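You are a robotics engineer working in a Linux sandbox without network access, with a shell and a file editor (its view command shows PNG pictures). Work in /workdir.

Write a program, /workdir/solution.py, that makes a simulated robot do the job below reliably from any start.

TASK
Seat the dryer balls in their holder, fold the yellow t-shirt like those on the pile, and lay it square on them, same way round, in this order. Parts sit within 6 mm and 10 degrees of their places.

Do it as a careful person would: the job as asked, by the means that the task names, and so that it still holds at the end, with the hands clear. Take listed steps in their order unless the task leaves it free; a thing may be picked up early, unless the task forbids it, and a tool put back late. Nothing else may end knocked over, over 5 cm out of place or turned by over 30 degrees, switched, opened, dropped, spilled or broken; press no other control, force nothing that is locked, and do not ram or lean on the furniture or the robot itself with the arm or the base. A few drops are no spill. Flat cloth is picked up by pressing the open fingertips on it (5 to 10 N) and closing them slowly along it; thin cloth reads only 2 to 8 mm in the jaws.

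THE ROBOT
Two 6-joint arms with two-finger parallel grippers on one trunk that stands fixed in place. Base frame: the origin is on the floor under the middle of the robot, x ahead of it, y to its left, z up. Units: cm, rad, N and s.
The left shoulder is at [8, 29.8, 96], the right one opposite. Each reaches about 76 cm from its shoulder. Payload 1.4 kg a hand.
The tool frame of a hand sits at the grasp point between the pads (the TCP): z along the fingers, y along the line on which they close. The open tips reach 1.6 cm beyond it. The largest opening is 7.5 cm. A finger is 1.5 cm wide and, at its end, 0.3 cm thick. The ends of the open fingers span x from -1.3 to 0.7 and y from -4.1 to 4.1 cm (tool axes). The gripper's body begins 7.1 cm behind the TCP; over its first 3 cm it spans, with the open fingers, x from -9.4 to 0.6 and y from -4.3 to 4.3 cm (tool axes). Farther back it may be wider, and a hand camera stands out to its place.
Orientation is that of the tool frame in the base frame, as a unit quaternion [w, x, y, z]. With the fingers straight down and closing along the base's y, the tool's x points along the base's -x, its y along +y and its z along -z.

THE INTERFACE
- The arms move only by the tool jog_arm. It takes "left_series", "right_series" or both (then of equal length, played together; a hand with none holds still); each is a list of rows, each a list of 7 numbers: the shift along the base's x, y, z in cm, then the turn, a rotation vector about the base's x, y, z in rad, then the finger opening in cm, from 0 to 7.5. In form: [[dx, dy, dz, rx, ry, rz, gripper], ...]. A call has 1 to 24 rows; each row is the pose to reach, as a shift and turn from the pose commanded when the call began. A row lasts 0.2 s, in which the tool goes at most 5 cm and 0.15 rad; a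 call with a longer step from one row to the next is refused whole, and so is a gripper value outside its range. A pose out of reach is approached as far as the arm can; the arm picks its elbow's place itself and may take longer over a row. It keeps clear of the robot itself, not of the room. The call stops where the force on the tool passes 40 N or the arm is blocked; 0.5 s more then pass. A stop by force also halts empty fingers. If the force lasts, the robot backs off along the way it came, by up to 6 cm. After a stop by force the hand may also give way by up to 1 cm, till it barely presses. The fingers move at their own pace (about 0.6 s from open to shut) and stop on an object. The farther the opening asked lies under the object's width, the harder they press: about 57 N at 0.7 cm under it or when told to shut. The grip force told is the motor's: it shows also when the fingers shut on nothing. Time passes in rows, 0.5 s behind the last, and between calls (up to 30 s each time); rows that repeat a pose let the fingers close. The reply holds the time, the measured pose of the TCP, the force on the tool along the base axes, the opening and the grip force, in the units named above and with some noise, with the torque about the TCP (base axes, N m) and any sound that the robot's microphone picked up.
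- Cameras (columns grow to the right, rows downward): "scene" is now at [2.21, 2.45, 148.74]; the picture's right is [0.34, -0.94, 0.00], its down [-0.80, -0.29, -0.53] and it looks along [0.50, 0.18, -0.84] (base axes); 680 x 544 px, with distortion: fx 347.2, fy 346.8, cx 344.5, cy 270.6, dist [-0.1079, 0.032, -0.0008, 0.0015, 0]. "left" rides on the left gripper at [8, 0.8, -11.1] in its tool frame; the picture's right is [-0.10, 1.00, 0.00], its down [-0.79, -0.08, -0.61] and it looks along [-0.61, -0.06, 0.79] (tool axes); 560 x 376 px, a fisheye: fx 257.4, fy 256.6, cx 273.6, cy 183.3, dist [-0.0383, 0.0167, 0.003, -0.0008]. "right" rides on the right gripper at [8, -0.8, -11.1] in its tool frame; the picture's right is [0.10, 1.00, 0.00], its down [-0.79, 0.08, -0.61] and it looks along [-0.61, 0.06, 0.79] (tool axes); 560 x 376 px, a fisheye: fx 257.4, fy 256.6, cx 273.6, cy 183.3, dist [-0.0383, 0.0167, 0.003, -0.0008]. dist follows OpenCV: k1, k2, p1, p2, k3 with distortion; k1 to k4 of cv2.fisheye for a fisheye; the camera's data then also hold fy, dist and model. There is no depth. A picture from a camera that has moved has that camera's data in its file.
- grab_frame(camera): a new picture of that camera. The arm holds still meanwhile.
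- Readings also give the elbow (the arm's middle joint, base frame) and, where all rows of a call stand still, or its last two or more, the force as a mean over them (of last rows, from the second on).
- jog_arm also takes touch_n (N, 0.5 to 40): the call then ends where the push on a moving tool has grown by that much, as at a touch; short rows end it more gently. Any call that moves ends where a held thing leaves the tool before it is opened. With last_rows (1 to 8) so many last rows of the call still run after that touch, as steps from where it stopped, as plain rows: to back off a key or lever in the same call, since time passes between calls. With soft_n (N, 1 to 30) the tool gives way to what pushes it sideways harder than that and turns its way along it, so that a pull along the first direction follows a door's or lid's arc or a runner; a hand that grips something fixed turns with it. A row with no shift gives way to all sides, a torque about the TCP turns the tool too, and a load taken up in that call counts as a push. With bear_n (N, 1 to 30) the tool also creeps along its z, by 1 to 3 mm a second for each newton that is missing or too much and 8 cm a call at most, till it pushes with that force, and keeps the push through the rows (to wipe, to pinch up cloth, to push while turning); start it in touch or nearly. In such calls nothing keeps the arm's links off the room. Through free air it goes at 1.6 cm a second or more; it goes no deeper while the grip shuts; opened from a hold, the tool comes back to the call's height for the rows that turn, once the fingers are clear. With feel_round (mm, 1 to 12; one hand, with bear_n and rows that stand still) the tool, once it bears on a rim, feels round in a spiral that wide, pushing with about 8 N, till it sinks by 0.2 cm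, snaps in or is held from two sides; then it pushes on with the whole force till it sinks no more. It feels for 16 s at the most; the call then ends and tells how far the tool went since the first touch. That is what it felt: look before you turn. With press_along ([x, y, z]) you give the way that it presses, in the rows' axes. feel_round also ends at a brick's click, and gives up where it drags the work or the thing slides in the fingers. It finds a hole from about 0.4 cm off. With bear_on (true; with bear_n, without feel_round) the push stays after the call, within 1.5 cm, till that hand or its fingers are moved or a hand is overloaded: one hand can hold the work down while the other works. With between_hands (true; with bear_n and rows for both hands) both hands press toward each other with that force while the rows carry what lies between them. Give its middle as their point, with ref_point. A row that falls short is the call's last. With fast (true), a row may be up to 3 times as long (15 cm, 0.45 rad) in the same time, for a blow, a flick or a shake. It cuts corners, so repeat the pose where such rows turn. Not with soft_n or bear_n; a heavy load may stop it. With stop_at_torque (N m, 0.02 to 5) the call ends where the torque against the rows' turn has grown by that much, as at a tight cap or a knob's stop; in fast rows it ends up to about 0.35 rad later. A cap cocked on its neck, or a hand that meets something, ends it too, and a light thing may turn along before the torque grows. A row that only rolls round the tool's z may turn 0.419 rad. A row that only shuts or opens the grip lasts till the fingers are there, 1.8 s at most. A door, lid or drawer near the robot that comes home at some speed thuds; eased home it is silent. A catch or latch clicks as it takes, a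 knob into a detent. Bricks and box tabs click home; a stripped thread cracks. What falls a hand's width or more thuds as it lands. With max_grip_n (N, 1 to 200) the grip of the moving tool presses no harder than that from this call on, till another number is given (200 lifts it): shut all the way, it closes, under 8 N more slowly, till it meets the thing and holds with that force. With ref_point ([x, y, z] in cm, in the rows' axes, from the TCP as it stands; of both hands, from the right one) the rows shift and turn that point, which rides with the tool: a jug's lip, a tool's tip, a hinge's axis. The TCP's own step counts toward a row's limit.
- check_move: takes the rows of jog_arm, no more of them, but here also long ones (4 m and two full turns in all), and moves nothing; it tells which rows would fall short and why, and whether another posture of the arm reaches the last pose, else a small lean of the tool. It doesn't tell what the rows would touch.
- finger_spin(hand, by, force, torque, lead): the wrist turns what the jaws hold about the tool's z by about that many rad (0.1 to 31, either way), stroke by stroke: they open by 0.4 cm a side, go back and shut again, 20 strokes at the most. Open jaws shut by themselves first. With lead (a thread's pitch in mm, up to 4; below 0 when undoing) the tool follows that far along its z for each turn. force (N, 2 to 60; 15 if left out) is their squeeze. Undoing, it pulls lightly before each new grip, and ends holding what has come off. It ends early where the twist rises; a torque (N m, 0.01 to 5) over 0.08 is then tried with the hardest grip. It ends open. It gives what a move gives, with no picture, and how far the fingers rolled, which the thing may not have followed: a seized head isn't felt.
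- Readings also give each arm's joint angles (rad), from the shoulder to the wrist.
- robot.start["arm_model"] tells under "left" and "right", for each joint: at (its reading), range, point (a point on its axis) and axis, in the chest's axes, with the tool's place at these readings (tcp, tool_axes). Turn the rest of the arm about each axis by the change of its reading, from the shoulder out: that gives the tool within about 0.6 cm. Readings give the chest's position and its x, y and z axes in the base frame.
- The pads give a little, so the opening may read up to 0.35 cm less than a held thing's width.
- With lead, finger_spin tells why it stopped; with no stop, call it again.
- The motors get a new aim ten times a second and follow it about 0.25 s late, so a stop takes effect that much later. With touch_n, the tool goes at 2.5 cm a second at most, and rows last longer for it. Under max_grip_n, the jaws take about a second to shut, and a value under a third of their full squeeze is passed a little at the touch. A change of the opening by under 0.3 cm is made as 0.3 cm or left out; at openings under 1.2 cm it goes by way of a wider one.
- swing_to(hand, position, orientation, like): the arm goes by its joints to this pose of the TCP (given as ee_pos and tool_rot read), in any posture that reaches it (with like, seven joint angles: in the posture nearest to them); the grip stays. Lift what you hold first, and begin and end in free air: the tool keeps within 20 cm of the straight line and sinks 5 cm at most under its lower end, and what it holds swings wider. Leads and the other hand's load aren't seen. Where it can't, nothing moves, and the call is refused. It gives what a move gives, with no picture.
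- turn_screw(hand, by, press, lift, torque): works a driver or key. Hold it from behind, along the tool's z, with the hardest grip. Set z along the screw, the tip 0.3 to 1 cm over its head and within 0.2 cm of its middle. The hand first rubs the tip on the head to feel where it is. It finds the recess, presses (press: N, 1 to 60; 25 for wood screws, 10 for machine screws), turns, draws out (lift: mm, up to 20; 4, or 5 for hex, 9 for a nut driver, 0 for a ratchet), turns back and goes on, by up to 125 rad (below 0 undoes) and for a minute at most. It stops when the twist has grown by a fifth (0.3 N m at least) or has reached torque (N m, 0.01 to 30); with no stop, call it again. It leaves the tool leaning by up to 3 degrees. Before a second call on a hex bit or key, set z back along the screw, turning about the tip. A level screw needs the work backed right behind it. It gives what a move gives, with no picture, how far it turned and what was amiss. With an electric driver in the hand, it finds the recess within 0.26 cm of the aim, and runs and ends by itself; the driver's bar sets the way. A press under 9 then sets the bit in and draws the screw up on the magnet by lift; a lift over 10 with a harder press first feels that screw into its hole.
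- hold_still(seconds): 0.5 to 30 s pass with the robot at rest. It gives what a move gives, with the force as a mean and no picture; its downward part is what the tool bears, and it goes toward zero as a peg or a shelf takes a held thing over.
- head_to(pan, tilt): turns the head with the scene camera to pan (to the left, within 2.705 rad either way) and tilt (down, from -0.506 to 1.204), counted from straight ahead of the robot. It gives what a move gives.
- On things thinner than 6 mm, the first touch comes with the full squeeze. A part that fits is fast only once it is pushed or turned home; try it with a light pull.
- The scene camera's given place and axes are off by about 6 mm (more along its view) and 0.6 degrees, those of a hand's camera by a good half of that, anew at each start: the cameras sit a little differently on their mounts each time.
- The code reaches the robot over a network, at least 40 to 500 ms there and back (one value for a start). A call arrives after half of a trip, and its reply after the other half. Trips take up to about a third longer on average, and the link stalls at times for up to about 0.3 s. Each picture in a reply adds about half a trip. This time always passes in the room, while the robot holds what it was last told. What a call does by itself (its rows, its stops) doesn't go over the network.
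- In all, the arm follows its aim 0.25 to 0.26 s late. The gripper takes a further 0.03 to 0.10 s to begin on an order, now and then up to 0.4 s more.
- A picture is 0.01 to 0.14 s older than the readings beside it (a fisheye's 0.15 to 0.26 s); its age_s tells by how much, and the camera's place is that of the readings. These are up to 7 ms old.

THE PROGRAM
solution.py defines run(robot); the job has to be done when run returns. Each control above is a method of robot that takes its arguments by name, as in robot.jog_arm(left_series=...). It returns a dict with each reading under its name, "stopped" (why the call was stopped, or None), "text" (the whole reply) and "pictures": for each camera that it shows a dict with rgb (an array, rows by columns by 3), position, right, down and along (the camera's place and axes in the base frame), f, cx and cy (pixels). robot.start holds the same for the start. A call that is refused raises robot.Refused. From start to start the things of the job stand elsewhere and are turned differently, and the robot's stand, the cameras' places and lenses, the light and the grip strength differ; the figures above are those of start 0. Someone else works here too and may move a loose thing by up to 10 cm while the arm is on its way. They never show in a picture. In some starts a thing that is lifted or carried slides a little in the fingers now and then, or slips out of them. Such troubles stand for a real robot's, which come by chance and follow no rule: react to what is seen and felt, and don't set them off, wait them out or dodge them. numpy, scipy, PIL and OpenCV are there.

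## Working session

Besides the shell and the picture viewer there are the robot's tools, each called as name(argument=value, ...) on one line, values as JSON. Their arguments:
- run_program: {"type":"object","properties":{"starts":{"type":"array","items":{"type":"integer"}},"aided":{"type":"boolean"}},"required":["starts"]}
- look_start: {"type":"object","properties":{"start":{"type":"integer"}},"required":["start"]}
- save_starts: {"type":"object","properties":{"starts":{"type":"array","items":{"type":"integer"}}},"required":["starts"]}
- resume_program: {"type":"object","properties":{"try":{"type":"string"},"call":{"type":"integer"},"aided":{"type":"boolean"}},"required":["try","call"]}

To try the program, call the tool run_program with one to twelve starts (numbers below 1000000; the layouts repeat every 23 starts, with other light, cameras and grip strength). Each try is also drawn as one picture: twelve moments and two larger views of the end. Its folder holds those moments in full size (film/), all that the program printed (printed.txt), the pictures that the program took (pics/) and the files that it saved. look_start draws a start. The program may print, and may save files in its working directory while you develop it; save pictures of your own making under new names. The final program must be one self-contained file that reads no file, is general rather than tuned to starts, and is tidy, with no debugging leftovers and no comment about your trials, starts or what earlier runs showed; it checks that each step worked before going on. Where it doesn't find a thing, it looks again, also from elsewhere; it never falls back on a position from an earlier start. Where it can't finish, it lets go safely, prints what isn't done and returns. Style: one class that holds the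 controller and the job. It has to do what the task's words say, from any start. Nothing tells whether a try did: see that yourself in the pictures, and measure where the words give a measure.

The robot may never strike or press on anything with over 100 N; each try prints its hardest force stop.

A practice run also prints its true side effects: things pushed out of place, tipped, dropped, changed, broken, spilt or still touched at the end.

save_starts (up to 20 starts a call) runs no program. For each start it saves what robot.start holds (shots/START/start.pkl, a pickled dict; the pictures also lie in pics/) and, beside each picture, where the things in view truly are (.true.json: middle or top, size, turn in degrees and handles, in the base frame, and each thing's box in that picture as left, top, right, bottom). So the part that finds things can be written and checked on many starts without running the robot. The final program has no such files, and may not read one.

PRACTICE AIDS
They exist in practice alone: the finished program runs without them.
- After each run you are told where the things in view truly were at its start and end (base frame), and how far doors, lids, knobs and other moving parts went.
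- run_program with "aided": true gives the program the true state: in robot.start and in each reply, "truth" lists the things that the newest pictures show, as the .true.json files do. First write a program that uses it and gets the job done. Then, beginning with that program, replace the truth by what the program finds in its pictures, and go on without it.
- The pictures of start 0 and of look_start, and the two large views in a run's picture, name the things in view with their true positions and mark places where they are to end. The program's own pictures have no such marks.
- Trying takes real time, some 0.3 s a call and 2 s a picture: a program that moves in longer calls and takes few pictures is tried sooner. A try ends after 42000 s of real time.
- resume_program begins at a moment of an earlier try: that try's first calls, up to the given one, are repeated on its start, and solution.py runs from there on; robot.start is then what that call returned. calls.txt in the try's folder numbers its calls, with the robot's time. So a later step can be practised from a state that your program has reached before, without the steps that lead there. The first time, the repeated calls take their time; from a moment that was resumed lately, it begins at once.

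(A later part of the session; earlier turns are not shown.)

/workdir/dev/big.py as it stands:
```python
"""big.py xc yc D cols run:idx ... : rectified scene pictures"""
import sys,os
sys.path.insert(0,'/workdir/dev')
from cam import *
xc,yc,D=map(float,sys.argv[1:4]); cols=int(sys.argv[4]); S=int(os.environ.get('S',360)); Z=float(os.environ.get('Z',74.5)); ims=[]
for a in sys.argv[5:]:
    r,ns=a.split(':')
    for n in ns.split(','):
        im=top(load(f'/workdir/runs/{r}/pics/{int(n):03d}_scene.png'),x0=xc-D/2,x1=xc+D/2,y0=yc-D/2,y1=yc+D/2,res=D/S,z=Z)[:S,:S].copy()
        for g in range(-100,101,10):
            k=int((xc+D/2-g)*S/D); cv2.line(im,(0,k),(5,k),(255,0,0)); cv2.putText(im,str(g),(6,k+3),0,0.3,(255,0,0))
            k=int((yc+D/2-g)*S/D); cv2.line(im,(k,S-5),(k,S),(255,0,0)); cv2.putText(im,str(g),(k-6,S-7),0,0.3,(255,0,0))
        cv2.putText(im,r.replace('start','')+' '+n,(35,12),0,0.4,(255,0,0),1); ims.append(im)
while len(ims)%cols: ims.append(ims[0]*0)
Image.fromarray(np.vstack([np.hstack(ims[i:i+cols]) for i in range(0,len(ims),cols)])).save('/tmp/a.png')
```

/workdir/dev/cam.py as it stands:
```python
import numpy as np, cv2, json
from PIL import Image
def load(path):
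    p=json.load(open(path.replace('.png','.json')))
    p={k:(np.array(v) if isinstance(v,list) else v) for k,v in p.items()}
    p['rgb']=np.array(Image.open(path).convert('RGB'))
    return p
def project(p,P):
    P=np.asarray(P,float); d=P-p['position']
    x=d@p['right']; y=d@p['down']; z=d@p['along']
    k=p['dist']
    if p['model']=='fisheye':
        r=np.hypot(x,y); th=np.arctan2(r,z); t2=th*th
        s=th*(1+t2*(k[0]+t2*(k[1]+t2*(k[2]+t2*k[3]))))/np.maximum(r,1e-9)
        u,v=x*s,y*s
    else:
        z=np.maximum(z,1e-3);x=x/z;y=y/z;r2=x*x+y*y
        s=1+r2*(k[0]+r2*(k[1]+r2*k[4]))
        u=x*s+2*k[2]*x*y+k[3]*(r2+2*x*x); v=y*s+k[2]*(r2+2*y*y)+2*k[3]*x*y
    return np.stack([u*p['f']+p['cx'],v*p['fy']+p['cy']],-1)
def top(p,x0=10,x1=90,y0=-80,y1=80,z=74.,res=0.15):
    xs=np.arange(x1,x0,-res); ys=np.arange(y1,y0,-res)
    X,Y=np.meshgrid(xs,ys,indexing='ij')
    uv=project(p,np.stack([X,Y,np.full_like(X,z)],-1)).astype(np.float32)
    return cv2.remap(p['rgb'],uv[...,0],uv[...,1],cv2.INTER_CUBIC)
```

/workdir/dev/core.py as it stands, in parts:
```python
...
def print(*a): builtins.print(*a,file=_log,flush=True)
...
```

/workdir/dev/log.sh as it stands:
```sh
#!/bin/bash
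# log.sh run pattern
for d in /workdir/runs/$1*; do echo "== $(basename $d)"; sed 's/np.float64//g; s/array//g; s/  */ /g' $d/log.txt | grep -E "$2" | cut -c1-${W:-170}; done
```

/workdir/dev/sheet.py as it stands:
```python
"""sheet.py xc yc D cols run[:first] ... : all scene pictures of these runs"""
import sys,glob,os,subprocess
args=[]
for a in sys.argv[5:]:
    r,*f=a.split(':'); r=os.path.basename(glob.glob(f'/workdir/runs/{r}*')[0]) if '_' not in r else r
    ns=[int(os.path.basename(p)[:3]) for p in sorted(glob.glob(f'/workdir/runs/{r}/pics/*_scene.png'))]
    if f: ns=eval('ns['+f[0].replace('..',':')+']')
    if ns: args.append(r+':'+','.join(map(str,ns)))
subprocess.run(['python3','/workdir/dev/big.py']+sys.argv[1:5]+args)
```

View /tmp/b.png

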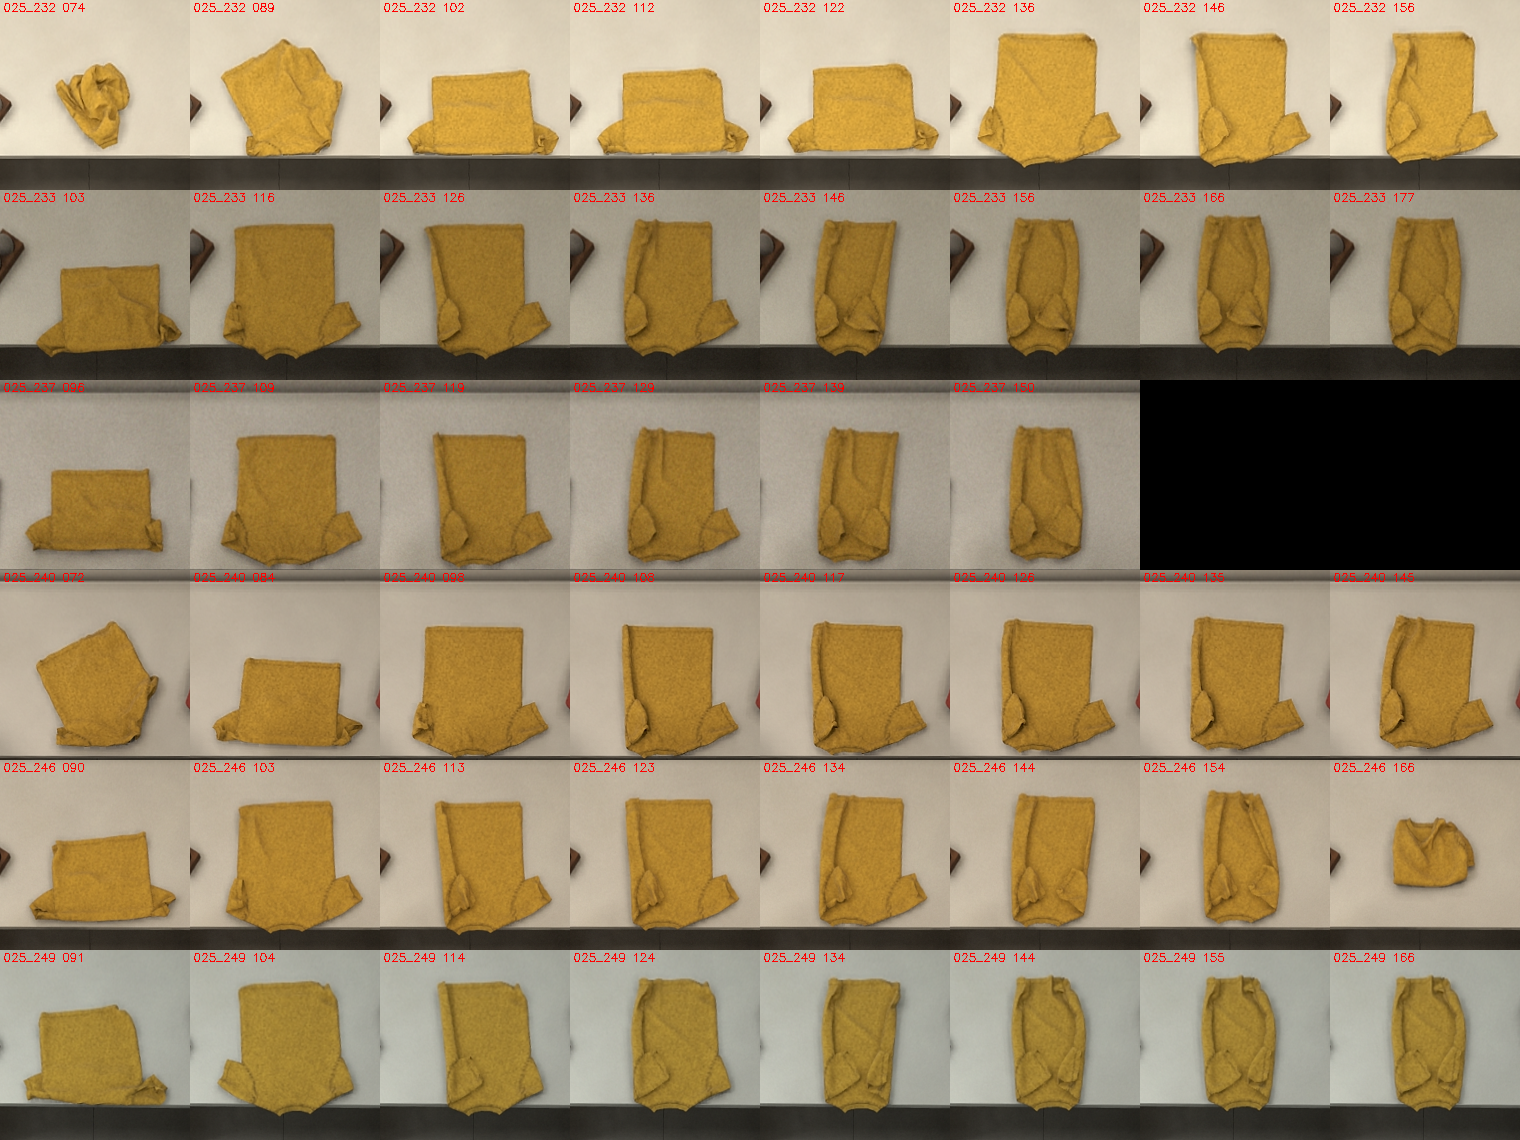

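View /tmp/c.png

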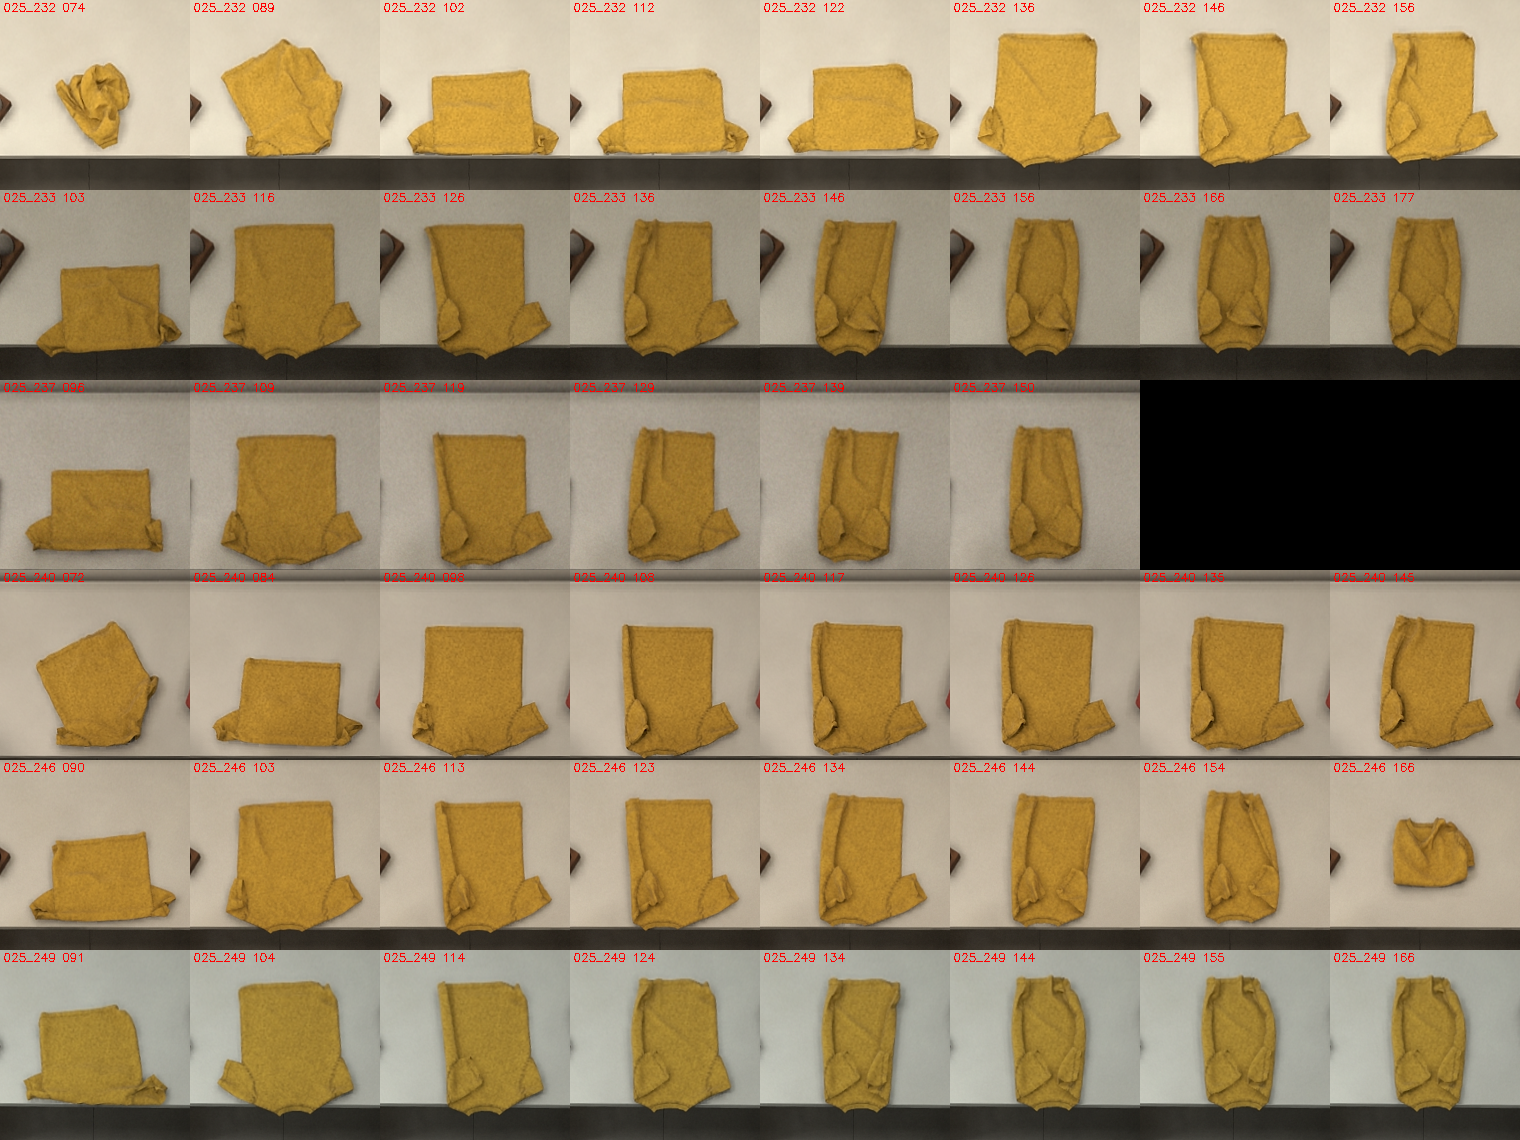

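View /tmp/a.png

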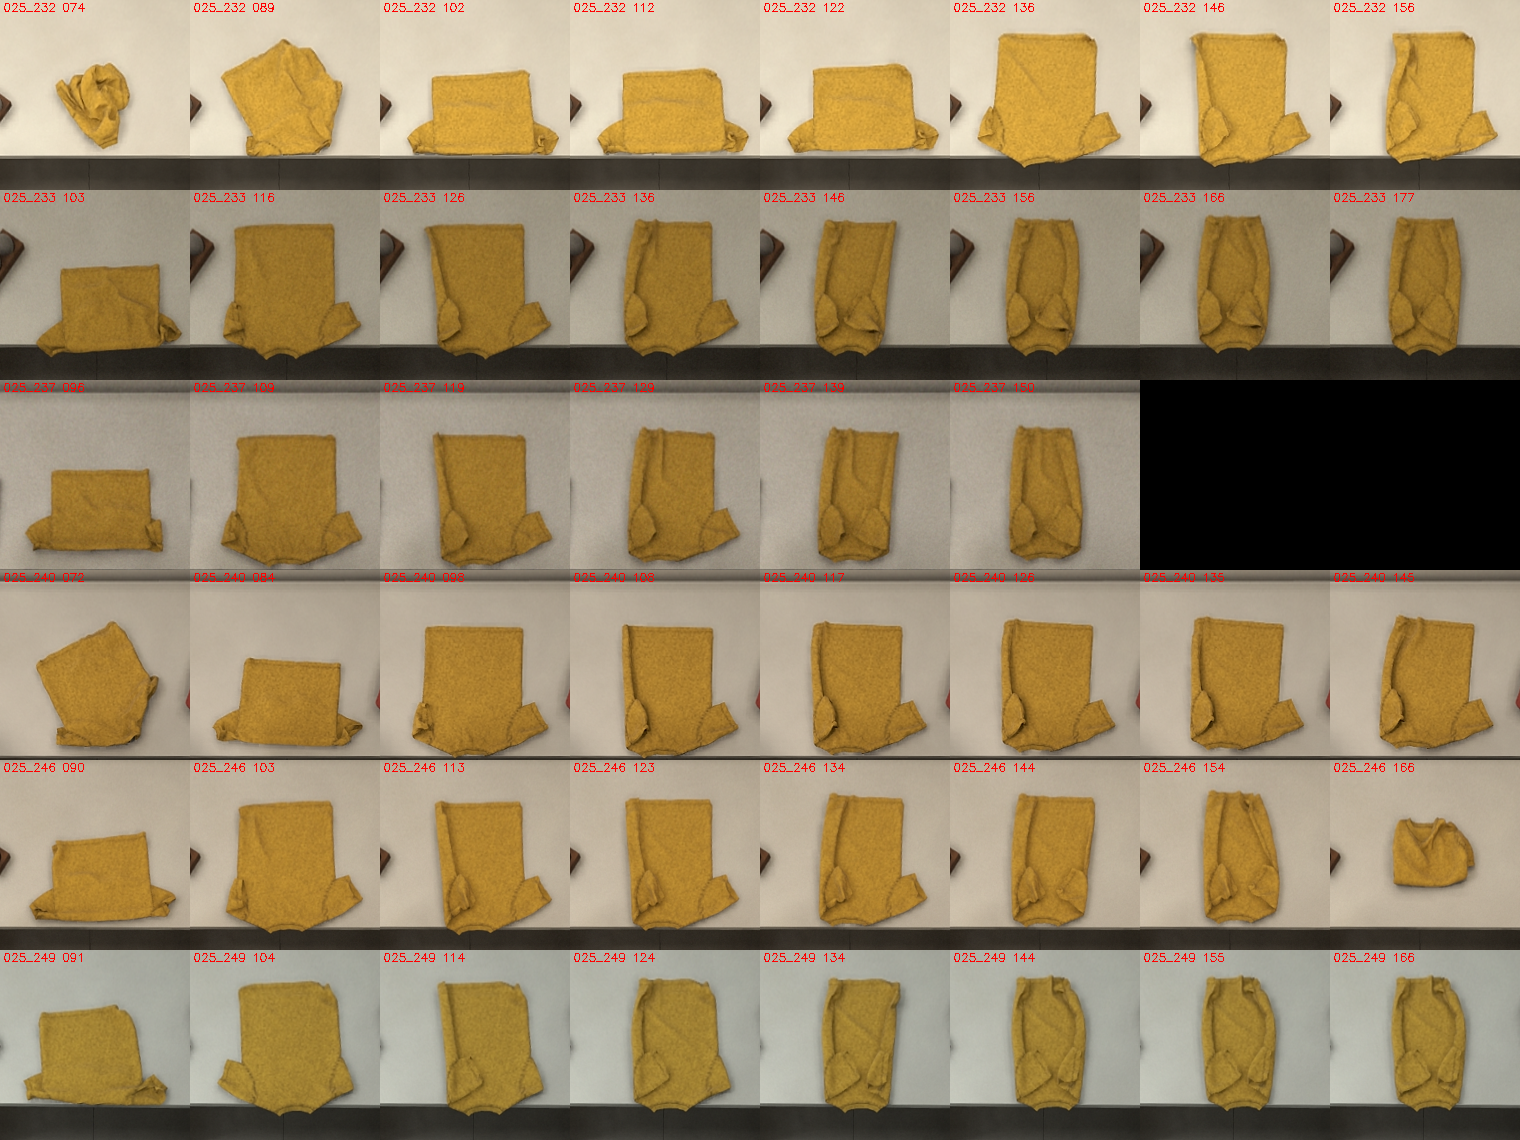

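```bash
cd /workdir; for d in runs/030*; do echo -n "$d $(grep -c LOOK $d/log.txt) $(grep -c SLEEVE $d/log.txt); "; done; S=200 D=56 python3 dev/stage.py 7 $(for d in runs/030*; do [ $(grep -c SLEEVE $d/log.txt) -gt 0 ] && echo $(basename $d):-7..; done); grep -n "SLEEVE" -B22 -A14 runs/015_start85/solution.py | head -70
```

```text
runs/030_start253 15 2; runs/030_start254 45 0; runs/030_start255 20 2; runs/030_start257 13 2; runs/030_start258 19 0; runs/030_start261 11 4; runs/030_start262 17 2; runs/030_start263 12 0; runs/030_start265 10 4; runs/030_start268 0 0; runs/030_start269 13 2; runs/030_start273 19 0; 
```

View /tmp/a.png

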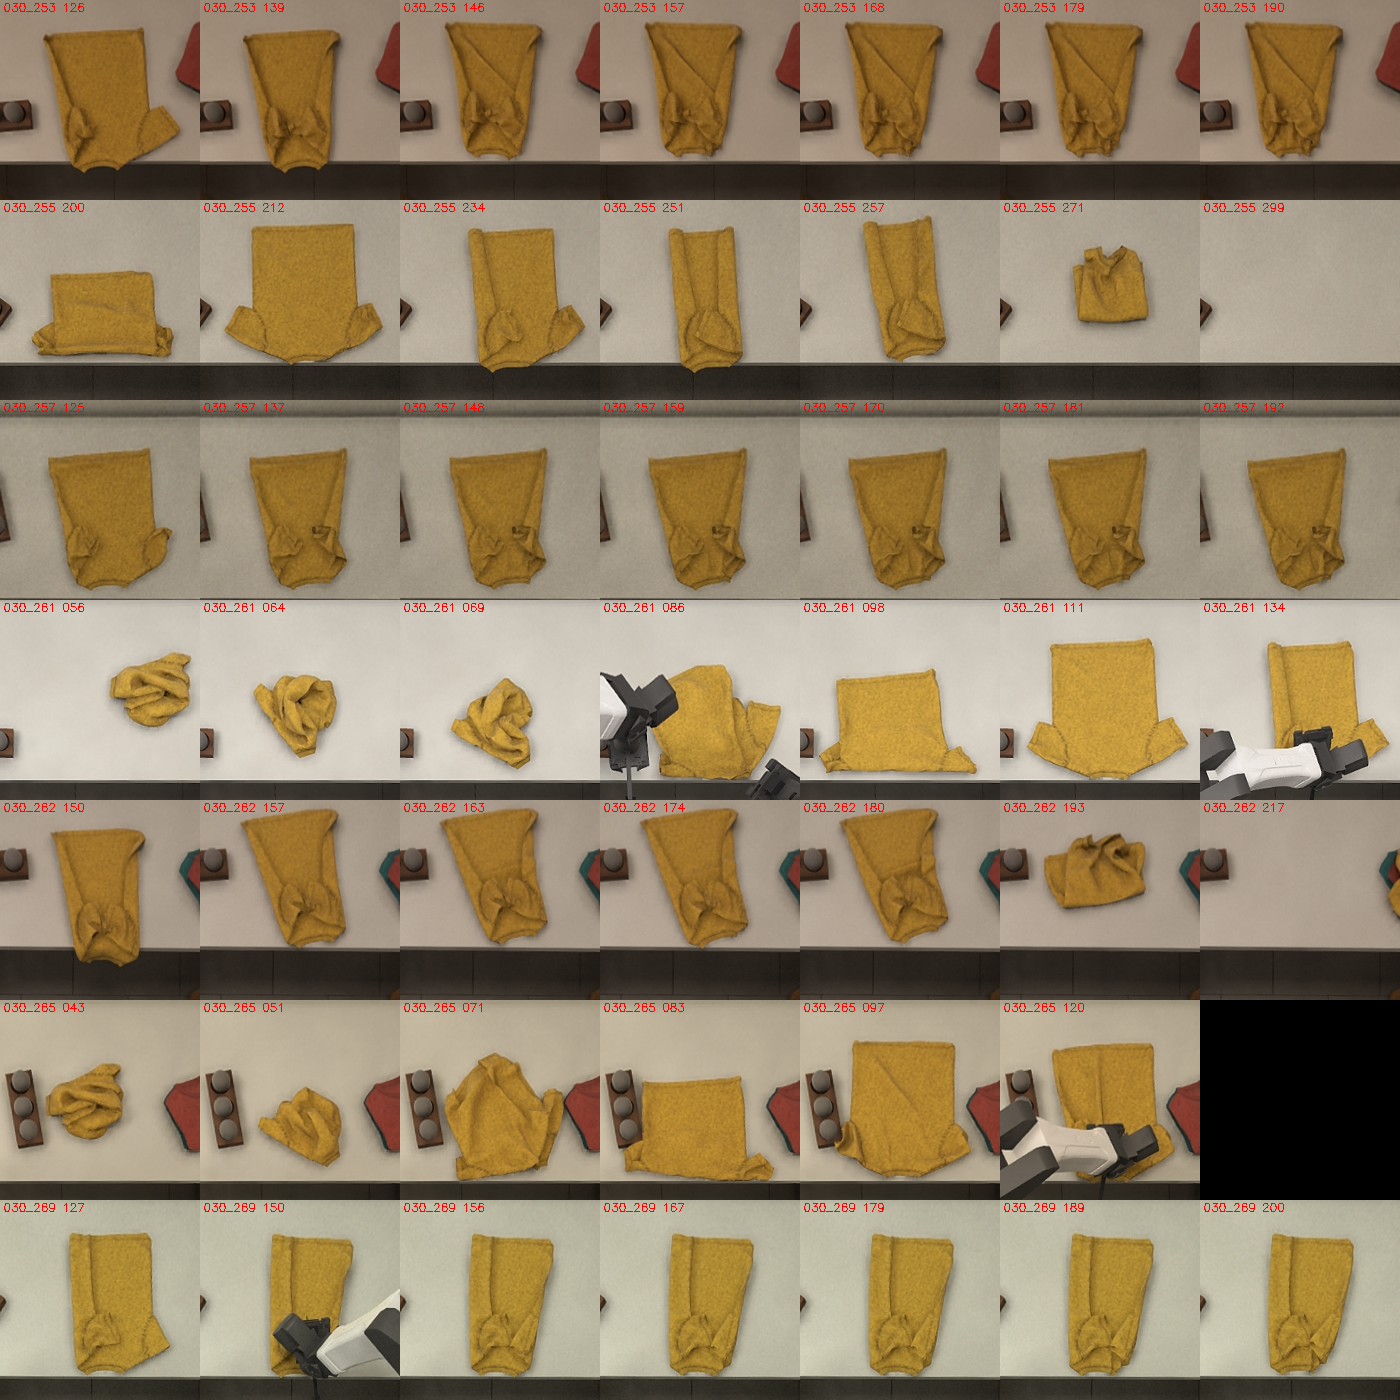

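```bash
cd /workdir; for s in 253 257 262 255 261 269; do W=170 dev/log.sh 030_start$s 'SLEEVE|moved|line|drawn' | awk '/SLEEVE/{f=1} f||/==/' | head -22; done; sed -n '/def fold_sle/,/def fold_in/p' runs/015_start85/solution.py | head -70; grep -n "def " runs/015_start85/solution.py | tail -32
```

```text
== 030_start253
SLEEVE left 28.04 16.05
 drawn True 196.7 [(([43.2, 12.9, 76.4]), 0.29, [0.2, 0.7, 0.6])]
 line left 12 [14. 13.4 12.6 12. 11.8 11.5 11.1 1.3 1.5 1.9 2.1 1.9] 8.4
 drawn True 197.9 [(([42.1, 12.9, 76.3]), 0.29, [2.1, -0.9, -0.8])]
 line left 13 [13.2 13. 12.4 11.8 11.4 11.1 10.9 1.1 1.3 1.5 1.9 2.1] 8.15
 drawn True 199.1 [(([40.2, 12.8, 76.3]), 0.29, [1.2, -0.9, -0.1])]
 line left -1 [ 0. 13.8 13.4 12.8 12.4 11.7 11.5 11.1 10.7 0.7 1.3 1.7] False
 drawn True 200.1 [(([40.3, 12.8, 76.1]), 0.29, [-0.7, 0.8, 2.4])]
 moved [3. 0.]
SLEEVE right 27.87 22.08
 drawn True 216.6 [(([41.3, 11.2, 76.2]), 0.2, [-2.1, -3.2, 1.1])]
 line right 16 [13.2 13.1 12.5 12. 12. 11.9 11.7 11.7 11.2 0. 0. 0. ] 10.42
 drawn True 218.0 [(([39.7, 13.3, 76.5]), 0.2, [-0.4, -1.3, -1.1])]
 line right 1 [12.2 11.3 10.5 10.6 10.6 10.1 10.1 9.9 9.8 9.6 0. 0. ] False
 drawn True 219.0 [(([39.9, 13.2, 76.1]), 0.2, [0.6, 0.5, 1.1])]
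 moved [ 1.5 -2. ]
== 030_start257
SLEEVE left 26.18 20.62
 drawn True 188.9 [(([ 37.6, -17.3, 76.5]), 0.22, [0.3, 1.3, 0.8])]
 line left 17 [14. 13.9 12.9 12.3 12.2 12. 11.6 11.3 11.3 0. 0. 0. ] 9.41
 drawn True 190.5 [(([ 36.4, -17.6, 76.4]), 0.22, [0.7, -1.2, -0.2])]
 line left 19 [14. 14.1 13.7 12.7 12.4 12. 11.6 11.3 10.9 10.5 0. 0. ] 8.93
 drawn True 192.1 [(([ 34.9, -17.7, 76.3]), 0.22, [0.7, 1.3, 1.2])]
 line left 20 [14.4 14.5 14.5 13.5 12.8 12.4 12. 11.7 11.3 10.7 10.6 0. ] 9.23
 drawn True 193.7 [(([ 33.9, -17.8, 76.4]), 0.22, [0.9, -0.4, -0.5])]
 line left -1 [ 0.6 14.9 14.9 14.3 13.4 12.8 12.2 12.1 11.5 11.1 11. 0. ] False
 drawn True 195.1 [(([ 33.9, -17.7, 76.3]), 0.22, [1.5, -0.4, 0.3])]
 moved [ 4.5 -0.2]
SLEEVE right 22.85 18.09
 drawn True 212.8 [(([ 41.5, -19.9, 76.6]), 0.31, [-0.2, -0.4, 0.9])]
 line right 3 [12.6 12.5 11.6 5.9 5.2 4.9 3.6 3.5 2.8 2.5 2.3 3.5] False
 drawn True 214.2 [(([ 41.6, -19.8, 76.1]), 0.31, [-1.5, -0.4, 1.8])]
 moved [0. 0.]
== 030_start262
SLEEVE left 27.31 20.95
 drawn True 203.5 [(([ 45.3, -10.7, 77. ]), 0.22, [-2.0, 2.7, 1.5])]
 line left 14 [14.1 13.1 12.9 12.5 12.4 11.9 11.8 11.2 0. 0. 0. 0. ] 9.91
 drawn True 204.8 [(([ 44.1, -11.9, 76.9]), 0.22, [-0.3, 0.7, -0.3])]
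 line left 16 [12.9 12.4 12. 11.7 11.4 11.1 10.6 10.3 9.9 0. 0. 0. ] 8.58
 drawn True 206.1 [(([ 42.9, -12.2, 76.9]), 0.22, [2.2, -4.1, -0.3])]
 line left 17 [13.1 12.4 11.9 11.5 11.2 11.1 10.6 10.3 10.1 5.2 0. 0. ] 8.68
 drawn True 207.4 [(([ 41.3, -12.3, 76.8]), 0.22, [1.0, -0.6, 1.0])]
 line left 19 [10.5 12.6 12. 11.7 11.4 11.1 10.8 10.5 10.2 10. 0. 0. ] 8.86
 drawn True 208.6 [(([ 40.7, -12.3, 76.8]), 0.22, [0.9, -1.5, 1.3])]
 line left -1 [ 0. 12.8 12.2 11.9 11.4 11.3 10.8 10.5 10.2 10. 9.7 0. ] False
 drawn True 209.8 [(([ 40.8, -12.3, 76.7]), 0.22, [1.1, -2.9, 2.3])]
 moved [ 5. -1.2]
SLEEVE right 28.68 20.57
 drawn True 227.1 [(([ 41.4, -11.6, 76.6]), 0.26, [-0.3, -0.4, 0.6])]
 line right 4 [11.9 12.8 12.2 10.7 10.7 10.5 10.4 10.2 10. 9.9 9.3 0. ] False
 drawn True 228.2 [(([ 41.4, -11.7, 75.9]), 0.26, [-0.2, 0.0, 0.6])]
 moved [0. 0.]
 drawn True 308.4 [(([ 30. , -10.6, 81.5]), 0.32, [1.8, -2.6, -0.8]), (([ 33.8, -19.9, 81.8]), 0.29, [1.8, 0.7, -1.1])]
 drawn True 312.4 [(([63. , -4.6, 77.3]), 0.3, [-6.2, 1.6, 2.6]), (([ 63.6, -13.7, 76.5]), 0.29, [-1.3, 0.1, 0.1])]
 drawn True 334.0 [(([ 51.9, -38.7, 91.9]), 0.37, [-1.6, 1.2, -1.0])]
== 030_start255
SLEEVE left 28.11 22.05
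 drawn True 293.8 [(([ 42.1, -13.9, 76.4]), 0.26, [-2.7, 3.2, -0.1])]
 line left 18 [13.1 12.6 12.5 12.2 12. 11.7 11.5 11.3 11. 10.9 0. 0. ] 10.03
 drawn True 295.2 [(([ 40.7, -15.7, 76.5]), 0.26, [-1.3, 4.2, 1.3])]
 line left 21 [11.3 11.4 11.3 10.8 10.7 10.3 10.1 10. 9.8 9.3 9.2 0. ] 8.65
 drawn True 296.5 [(([ 39.3, -15.9, 76.2]), 0.26, [0.8, -1.8, 0.4])]
 line left 23 [11.3 11.2 10.7 10.6 10.1 10. 9.9 9.5 9.2 9.1 9. 8.9] 8.42
 drawn True 297.8 [(([ 37.8, -16. , 76.1]), 0.26, [0.3, 0.3, 1.0])]
 line left 23 [9.3 9.4 9.3 9.2 9.1 8.8 8.8 8.7 8.6 8.7 8.4 8.3] 8.24
 drawn True 298.9 [(([ 37.4, -16. , 76.1]), 0.26, [0.4, -1.0, 0.6])]
 line left 23 [9.3 9.4 9.3 9.2 9.1 8.8 9. 8.7 8.6 8.7 8.4 8.3] 8.24
 drawn True 300.0 [(([ 37.3, -16. , 76.1]), 0.26, [0.2, -0.4, -0.2])]
 line left 23 [9.3 9.4 9.3 9.3 9.1 8.8 9. 8.7 8.6 8.7 8.6 8.3] 8.26
 drawn True 301.1 [(([ 37.3, -16. , 76.1]), 0.26, [0.4, -0.8, 0.0])]
 drawn True 301.9 [(([ 37.4, -16.1, 76. ]), 0.26, [0.3, -0.8, 0.9])]
 moved [ 5. -1.7]
SLEEVE right 27.54 20.32
 drawn True 319.3 [(([ 41.3, -15. , 76.7]), 0.26, [0.3, -0.7, 1.2])]
 line right 17 [13.5 13.4 12.5 12. 11.9 12. 11.7 11.2 11.1 0. 0. 0. ] 9.79
 drawn True 320.6 [(([ 39.7, -14.2, 76.3]), 0.26, [-0.2, -0.6, 0.6])]
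 line right 22 [10.5 10.6 10.5 10.4 10.3 10.2 9.9 9.8 9.7 9.7 9.6 9.5] 9.39
== 030_start261
SLEEVE left 27.73 20.91
 drawn True 177.0 [(([ 37.6, -20.1, 76.3]), 0.25, [-0.8, 5.7, 1.2])]
 line left 22 [13.3 12.8 12.4 12.2 11.6 11.3 11.1 10.9 10.4 10.3 10.2 9.9] 9.42
 drawn True 178.1 [(([ 36.4, -20.9, 76.5]), 0.25, [1.8, -1.7, 0.7])]
 line left 23 [11.1 11. 10.7 10.3 10.3 10. 9.9 9.7 9.4 9.5 9.2 9.1] 8.79
 drawn True 179.3 [(([ 35. , -20.9, 76.1]), 0.25, [0.0, 2.0, 0.0])]
 line left 23 [9.7 9.6 9.3 9.2 9. 9.2 9. 8.9 8.8 8.9 8.8 8.5] 8.58
 drawn True 180.2 [(([ 34.3, -21. , 76.1]), 0.25, [0.9, -3.5, -1.0])]
 line left 23 [8.9 9. 9.1 9. 8.9 9. 8.9 8.7 8.8 8.7 8.6 8.5] 8.51
 drawn True 181.0 [(([ 33.9, -21.1, 76.1]), 0.25, [0.3, 0.5, 1.0])]
 line left 23 [9.1 9. 9.1 9. 8.9 9. 8.9 8.7 8.8 8.7 8.4 8.5] 8.44
 drawn True 181.9 [(([ 33.9, -21.1, 76.1]), 0.25, [0.4, 0.8, 0.4])]
 line left 23 [9.1 9. 9.1 9. 8.9 9. 8.9 8.7 8.8 8.7 8.4 8.5] 8.44
 drawn True 182.8 [(([ 33.9, -21.2, 76.1]), 0.25, [0.2, 0.1, 0.2])]
 drawn True 183.5 [(([ 33.9, -21.2, 76.1]), 0.25, [0.8, 0.8, 0.7])]
 moved [ 5. -0.7]
SLEEVE right 28.37 21.77
SLEEVE right 28.38 21.77
SLEEVE right 28.38 21.77
== 030_start269
SLEEVE left 29.06 21.09
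 drawn True 180.6 [(([38. , -5.2, 76.5]), 0.31, [-0.6, 1.3, 0.8])]
 line left 17 [11.6 11.5 11.1 11. 10.6 10.5 10.3 10. 9.6 0. 0. 0. ] 8.61
 drawn True 182.0 [(([36.7, -5.4, 76.2]), 0.31, [1.0, -0.5, -0.1])]
 line left 20 [10.2 10.1 10.1 9.8 9.8 9.5 9.1 9.2 8.8 8.7 7.5 0. ] 8.17
 drawn True 183.1 [(([35.6, -5.4, 76.3]), 0.31, [1.4, -1.3, -1.6])]
 line left 21 [8.4 8.7 8.3 8.4 8.4 8.5 8.3 8.4 8.4 8.5 8.1 0. ] 8.22
 drawn True 184.2 [(([35.5, -5.6, 76.2]), 0.31, [0.5, 0.4, 1.6])]
 moved [2.6 0. ]
SLEEVE right 30.89 17.27
 drawn True 200.8 [(([36.5, -8.2, 76.6]), 0.19, [-0.5, -1.7, 2.0])]
 line right 23 [14. 13.9 14.3 14.2 14. 13.9 13.7 13.2 12.6 12.4 12.1 11.9] 11.62
 drawn True 202.4 [(([35.1, -6.2, 76.6]), 0.19, [0.0, -0.5, 1.3])]
 line right 23 [13.6 14.1 13.9 14. 13.2 12.5 11.9 11.4 11. 10.8 10.5 10.1] 9.27
 drawn True 203.7 [(([34. , -6. , 76.5]), 0.19, [1.2, -0.9, 0.9])]
 line right 23 [13. 14.1 13.9 13.6 12.8 11.7 11.3 11. 10.8 10.4 10.1 9.5] 8.64
 drawn True 204.8 [(([34. , -6. , 76.5]), 0.19, [0.9, -0.4, 0.6])]
 line right 23 [13. 14.1 13.9 13.6 12.8 11.7 11.3 11. 10.8 10.4 10.1 9.5] 8.64
 drawn True 206.1 [(([34. , -6. , 76.5]), 0.19, [0.5, 0.0, 0.7])]
 line right 23 [13. 14.1 13.9 13.6 12.8 11.7 11.3 11. 10.8 10.4 10.1 9.5] 8.64
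 drawn True 207.2 [(([34. , -6. , 76.5]), 0.19, [-0.3, 0.4, 2.4])]
66:    def __init__(s,pic,lo,hi,z,res):
83:    def sample(s,a,pts):
88:    def __init__(s,robot):
93:    def rot(s,h): q=s.now[h+'_tool_rot']; return Rot.from_quat([q[1],q[2],q[3],q[0]])
94:    def tip(s,h): return np.array(s.now[h+'_ee_pos'])+s.rot(h).apply(TIP)
95:    def series(s,h,poses,origin=None):
98:    def move(s,paths,speed=4.7,turn=0.14,free=True,**kw):
126:    def clear(s,paths):
130:    def options(s,h,pts,yaw,span=40,spin=None,lean=0):
142:    def choose(s,tips,yaws,**kw):
157:    def grab(s,cam):
161:    def look(s,tag=''):
166:    def via(s,h,p,R,start=None):
173:    def park(s,*hands):
179:    def fingers(s,h,pic):
186:    def offset(s,h,p):
200:    def pinch(s,pts,R,over,w=3.5,press=0.6,refine=True,z=TZ):
207:    def carry(s,routes,yaws,w=3.5,speed=4.0,snap=None,refine=True,speeds=None,z=TZ,release=3.5,away=None,**kw):
226:    def balls(s):
232:        def carry(h,a,b,yb):
249:    def own(s): y=s.truth['yellow t-shirt']; return np.array(y['own_corners'])[:,:2],V(*y['neck'][:2])
250:    def frame(s,prior=0,width=None,side=0):
264:    def inward(s,p,d):
267:    def lay(s,a,b,yc,prof,slack=0.5,yaws=(-60,60),mid=None,**kw):
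272:def wrap(a): return (a+180)%360-180
273:def trail(p0,th0,p1,th1,ell):
282:def run(robot):
286:    def slide(h,p,q,turn,z,force,grasp=False):
314:    def axes(width=None,side=0):
318:    def flap(h,a,e,e1,a1,roll):
338:    def over(a0,a1):
346:    def packet(yaw):
```

```bash
cd /workdir; for r in 034 035 036 037; do W=150 dev/log.sh $r 'SLEEVE|SIDE|HOLD|press|moved|line|HALF|FAIL|STOP' | head -14; done; S=220 python3 dev/sheet.py 48 -2 56 7 034_start85:7.. 035_start85:7.. 036_start85:7.. 037_start85:7.. 026_start85:7.. 027_start85:7.. 028_start85:7.. 029_start85:7..; python3 -c "
from PIL import Image; print(Image.open('/tmp/a.png').size)"
```

```text
== 034_start85
== 035_start85
== 036_start85
SLEEVE left 26.61 17.45
 line left 16 hem 0.04 [ 6.1 8.1 9.4 12.1 12. 11.6 11.1 10.7 9.4 0. 0. 0. ]
 line left 15 hem 0.04 [ 6.1 8.1 9.4 11.9 11.8 11.4 10.9 10.3 0. 0. 0. 0. ]
 line left 16 hem 0.01 [ 6.1 7.7 9.4 10.9 10.8 10.6 10.1 9.7 9.2 0. 0. 0. ]
 STOPPED 160.7 None [('left hand out of reach, approached as far as the arm can', "row 2 (row 2: the arm would meet the robot's body; short by 0.7 cm 
 line left 17 hem 0.04 [ 6.1 7.7 9.4 10.1 10. 9.6 9.5 9.3 8.8 0. 0. 0. ]
 STOPPED 161.7 None [('left hand out of reach, approached as far as the arm can', "row 1 (row 1: the arm would meet the robot's body; short by 1.1 cm 
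 STOPPED 162.6 None [('left hand out of reach, approached as far as the arm can', "row 1 (row 1: the arm would meet the robot's body; short by 0.7 cm 
 moved [ 5.5 -2.7]
SLEEVE right 25.09 17.23
 line right 14 hem 0.09 [ 6.1 7.4 8.5 9.4 10.2 11. 11.2 10.9 8.6 0. 0. 0. ]
 line right 14 hem 0.08 [ 6.1 7.4 8.5 9.4 10.2 10.7 10.9 9.9 7.2 0. 0. 0. ]
 line right 13 hem 0.08 [ 6.1 7.4 8.3 9.2 10.1 10.6 10.6 9.1 6.2 0. 0. 0. ]
== 037_start85
SLEEVE left 27.8 20.23 lean 14
 pressing right [62.5 -6. 75.8] 33.0 [-2.2, -0.6, 3.8]
 line left 21 hem -0.14 [10.1 13. 12.5 11. 9.3 7.7 7.8 7.5 7.7 7.4 7.5 5.2]
 line left 23 hem -0.31 [ 8.3 9.8 10.9 10. 7.9 6.7 6.8 6.5 6.7 6.8 6.9 7. ]
 line left 23 hem -0.33 [6.9 7.8 9.5 8.8 6.7 5.9 6. 6.1 6.1 6.6 6.7 6.6]
 moved [2.4 0. ]
 STOPPED 164.4 None [('left hand out of reach, approached as far as the arm can', 'row 7 (row 7: the arm would meet the other arm; short by 1.5 cm and
 STOPPED 165.3 None [('left hand out of reach, approached as far as the arm can', 'row 1 (row 1: the arm would meet the other arm; short by 1.0 cm and
SLEEVE right 22.42 12.88 lean 42
 STOPPED 166.8 stopped in row 4 (right hand): the arm was blocked; the commanded pose is now the measured one [('left hand out of reach, approached as
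 STOPPED 168.9 None [('left hand out of reach, approached as far as the arm can', 'row 7 (row 7: the arm would meet the other arm; short by 1.3 cm and
 STOPPED 169.7 None [('left hand out of reach, approached as far as the arm can', 'row 1 (row 1: the arm would meet the other arm; short by 0.7 cm and
 pressing left [49. -6.7 78.9] 39.0 [-0.5, 0.0, -0.6]
(1540, 1320)
```

View /tmp/a.png

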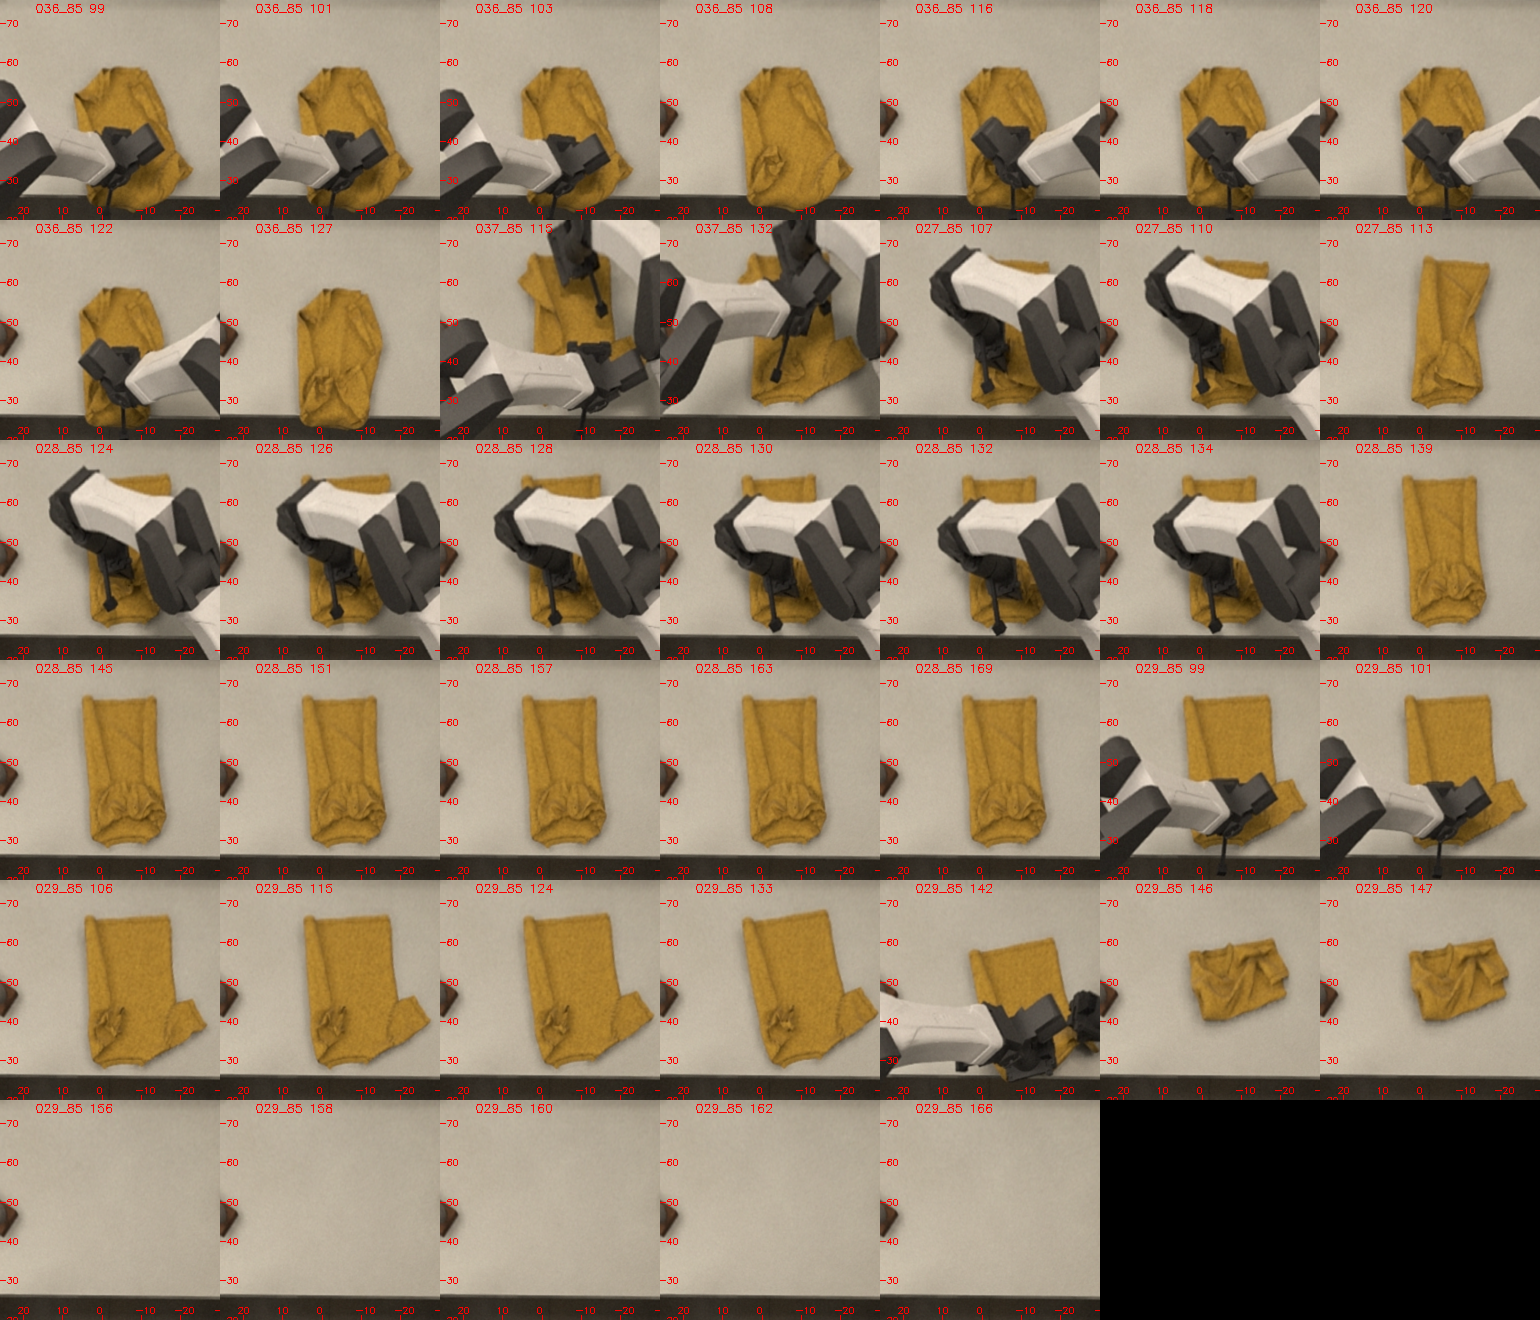

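```bash
cd /workdir; sed -n '/def press_on/,/def pinch/p' runs/037_start85/solution.py; sed -n '/def fold_line/,/def fit_on_pile/p' runs/037_start85/solution.py; sed -n '/def fold_side(/,/def fold_sides/p' runs/037_start85/solution.py
```

```text
    def press_on(self, hand, spot, opening):
        """Sets the open fingertips on the cloth and presses it on the table."""
        tip = at(spot + self.shift_of(hand), TABLE)
        rot = self.grip_rot(hand, tip, azimuth(hand, tip))
        self.move({hand: self.travel(hand, tip + 8 * UP, rot, opening) + [(tip + 4 * UP, rot, None, 3)]})
        self.touch_down({hand: tip + 0.5 * UP})
        pressed = at(tip, self.tip(hand)[2] - 0.8 * np.interp(distance(hand, tip), *PRESS_DEPTH))
        self.move({hand: [(pressed, None, None, 0.7)]}, free=False)
        note('  pressing', hand, self.tip(hand), tilt_of(rot), self.now[hand + '_contact_force'])  #DBG
        return pressed

    def pinch(self, spots, tips, rots, width):
    def fold_line(self, frame, hand):
        """How far the edge on the hand's side is from the middle, halfway along the shirt."""
        a, b = self.yellow_in(frame)
        stations = self.hem_line(a, b) + np.arange(1.5, 25)
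        reach = np.array([(-SIDE[hand] * b[abs(a - s) < 0.5]).max(initial=0) for s in stations])
        beside = placed(np.c_[stations, -SIDE[hand] * (reach + 1)], frame.origin, frame.yaw)
        clear = (sample(self.scene, 'colour', level(beside, TABLE))[:, 2] > -0.55) & (reach > 4.5)
        clear[5:] &= np.diff(reach[4:]) > -1.2
        count = np.argmin(np.r_[clear, False]) - 1
        note('  line', hand, count, 'hem', stations[0] - 1.5, reach[::2])  #DBG
        return vec(reach[:6].mean(), reach[count - 4:count].mean()) if count > 7 else None

    def fit_on_pile(self, shape):
    def fold_side(self, frame, hand):
        """Draws the sleeve over the back and steers it till that side's fold lies straight and true."""
        mirror = vec(1, -SIDE[hand])
        outline = self.in_frame(frame, self.shirt.outline) * mirror
        free = norm(self.shirt.outline[:, None] - self.obstacles[:, :2]).min(1) > 2.2
        cuff = self.outermost(outline[free & (outline[:, 0] > 16)], vec(0, 1), 0.9)
        spot = self.inside(placed(cuff * mirror, frame.origin, frame.yaw), 0.9)
        a, b = self.in_frame(frame, spot) * mirror
        end = min(18 - b, 2.5)
        middle, radius = (b + end) / 2, (b - end) / 2
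        route = [(a + pull, middle + radius * toward(t)[0], 0.8 + 0.9 * radius * toward(t)[1])
                 for t, pull in zip((35, 80, 130), PULL)] + [(a + PULL[3], end, 4), (a + PULL[3], end, 2)]
        route = [at(spot, TABLE)] + [at(placed(point[:2] * mirror, frame.origin, frame.yaw), TABLE + point[2])
                                     for point in np.array(route)]
        lean = next((t for t in (42, 35, 28, 21) if trunk_gap(route[-1] - (4, 0, 0), orient(0, t)) > 1.3), 14)
        turns = [leaning(share * lean, 0) for share in (0, 0.15, 0.5, 0.8, 1, 1)]
        note('SLEEVE', hand, a, b, 'lean', lean)  #DBG
        self.press_on(OTHER[hand], placed(vec(6, -3.5) * mirror, frame.origin, frame.yaw), 4.5)
        poses = self.grasp({hand: route}, {hand: frame.yaw - 180}, turns, span=15)
        if poses is None:
            return self.park(*HANDS)
        self.draw(poses, 0, 2, 3.2); self.look(); poses = {hand: poses[hand][2:]}  #DBG
        held, moved = self.draw(poses, 0, -1, 3.2), np.zeros(2)
        for _ in range(4):
            line = self.fold_line(frame, hand) if held else None
            if line is None or line.max() < FOLD_LINE + 0.5:
                break
            at_hem, halfway = np.maximum(line - FOLD_LINE, 0)
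            moved += np.clip((0.55 * at_hem, 0.3 * at_hem - 1.2 * halfway), (0, -1.5), (1.5, 0))
            held = self.draw(poses, -2, -1, 1.2, placed(moved * mirror, 0, frame.yaw))
        if held:
            self.draw(poses, -1, None, 1.2, placed(moved * mirror, 0, frame.yaw))
        note('  moved', moved)  #DBG
        self.let_up([hand], (0, -1.7))
        return self.park(*HANDS)

    def fold_sides(self):
```

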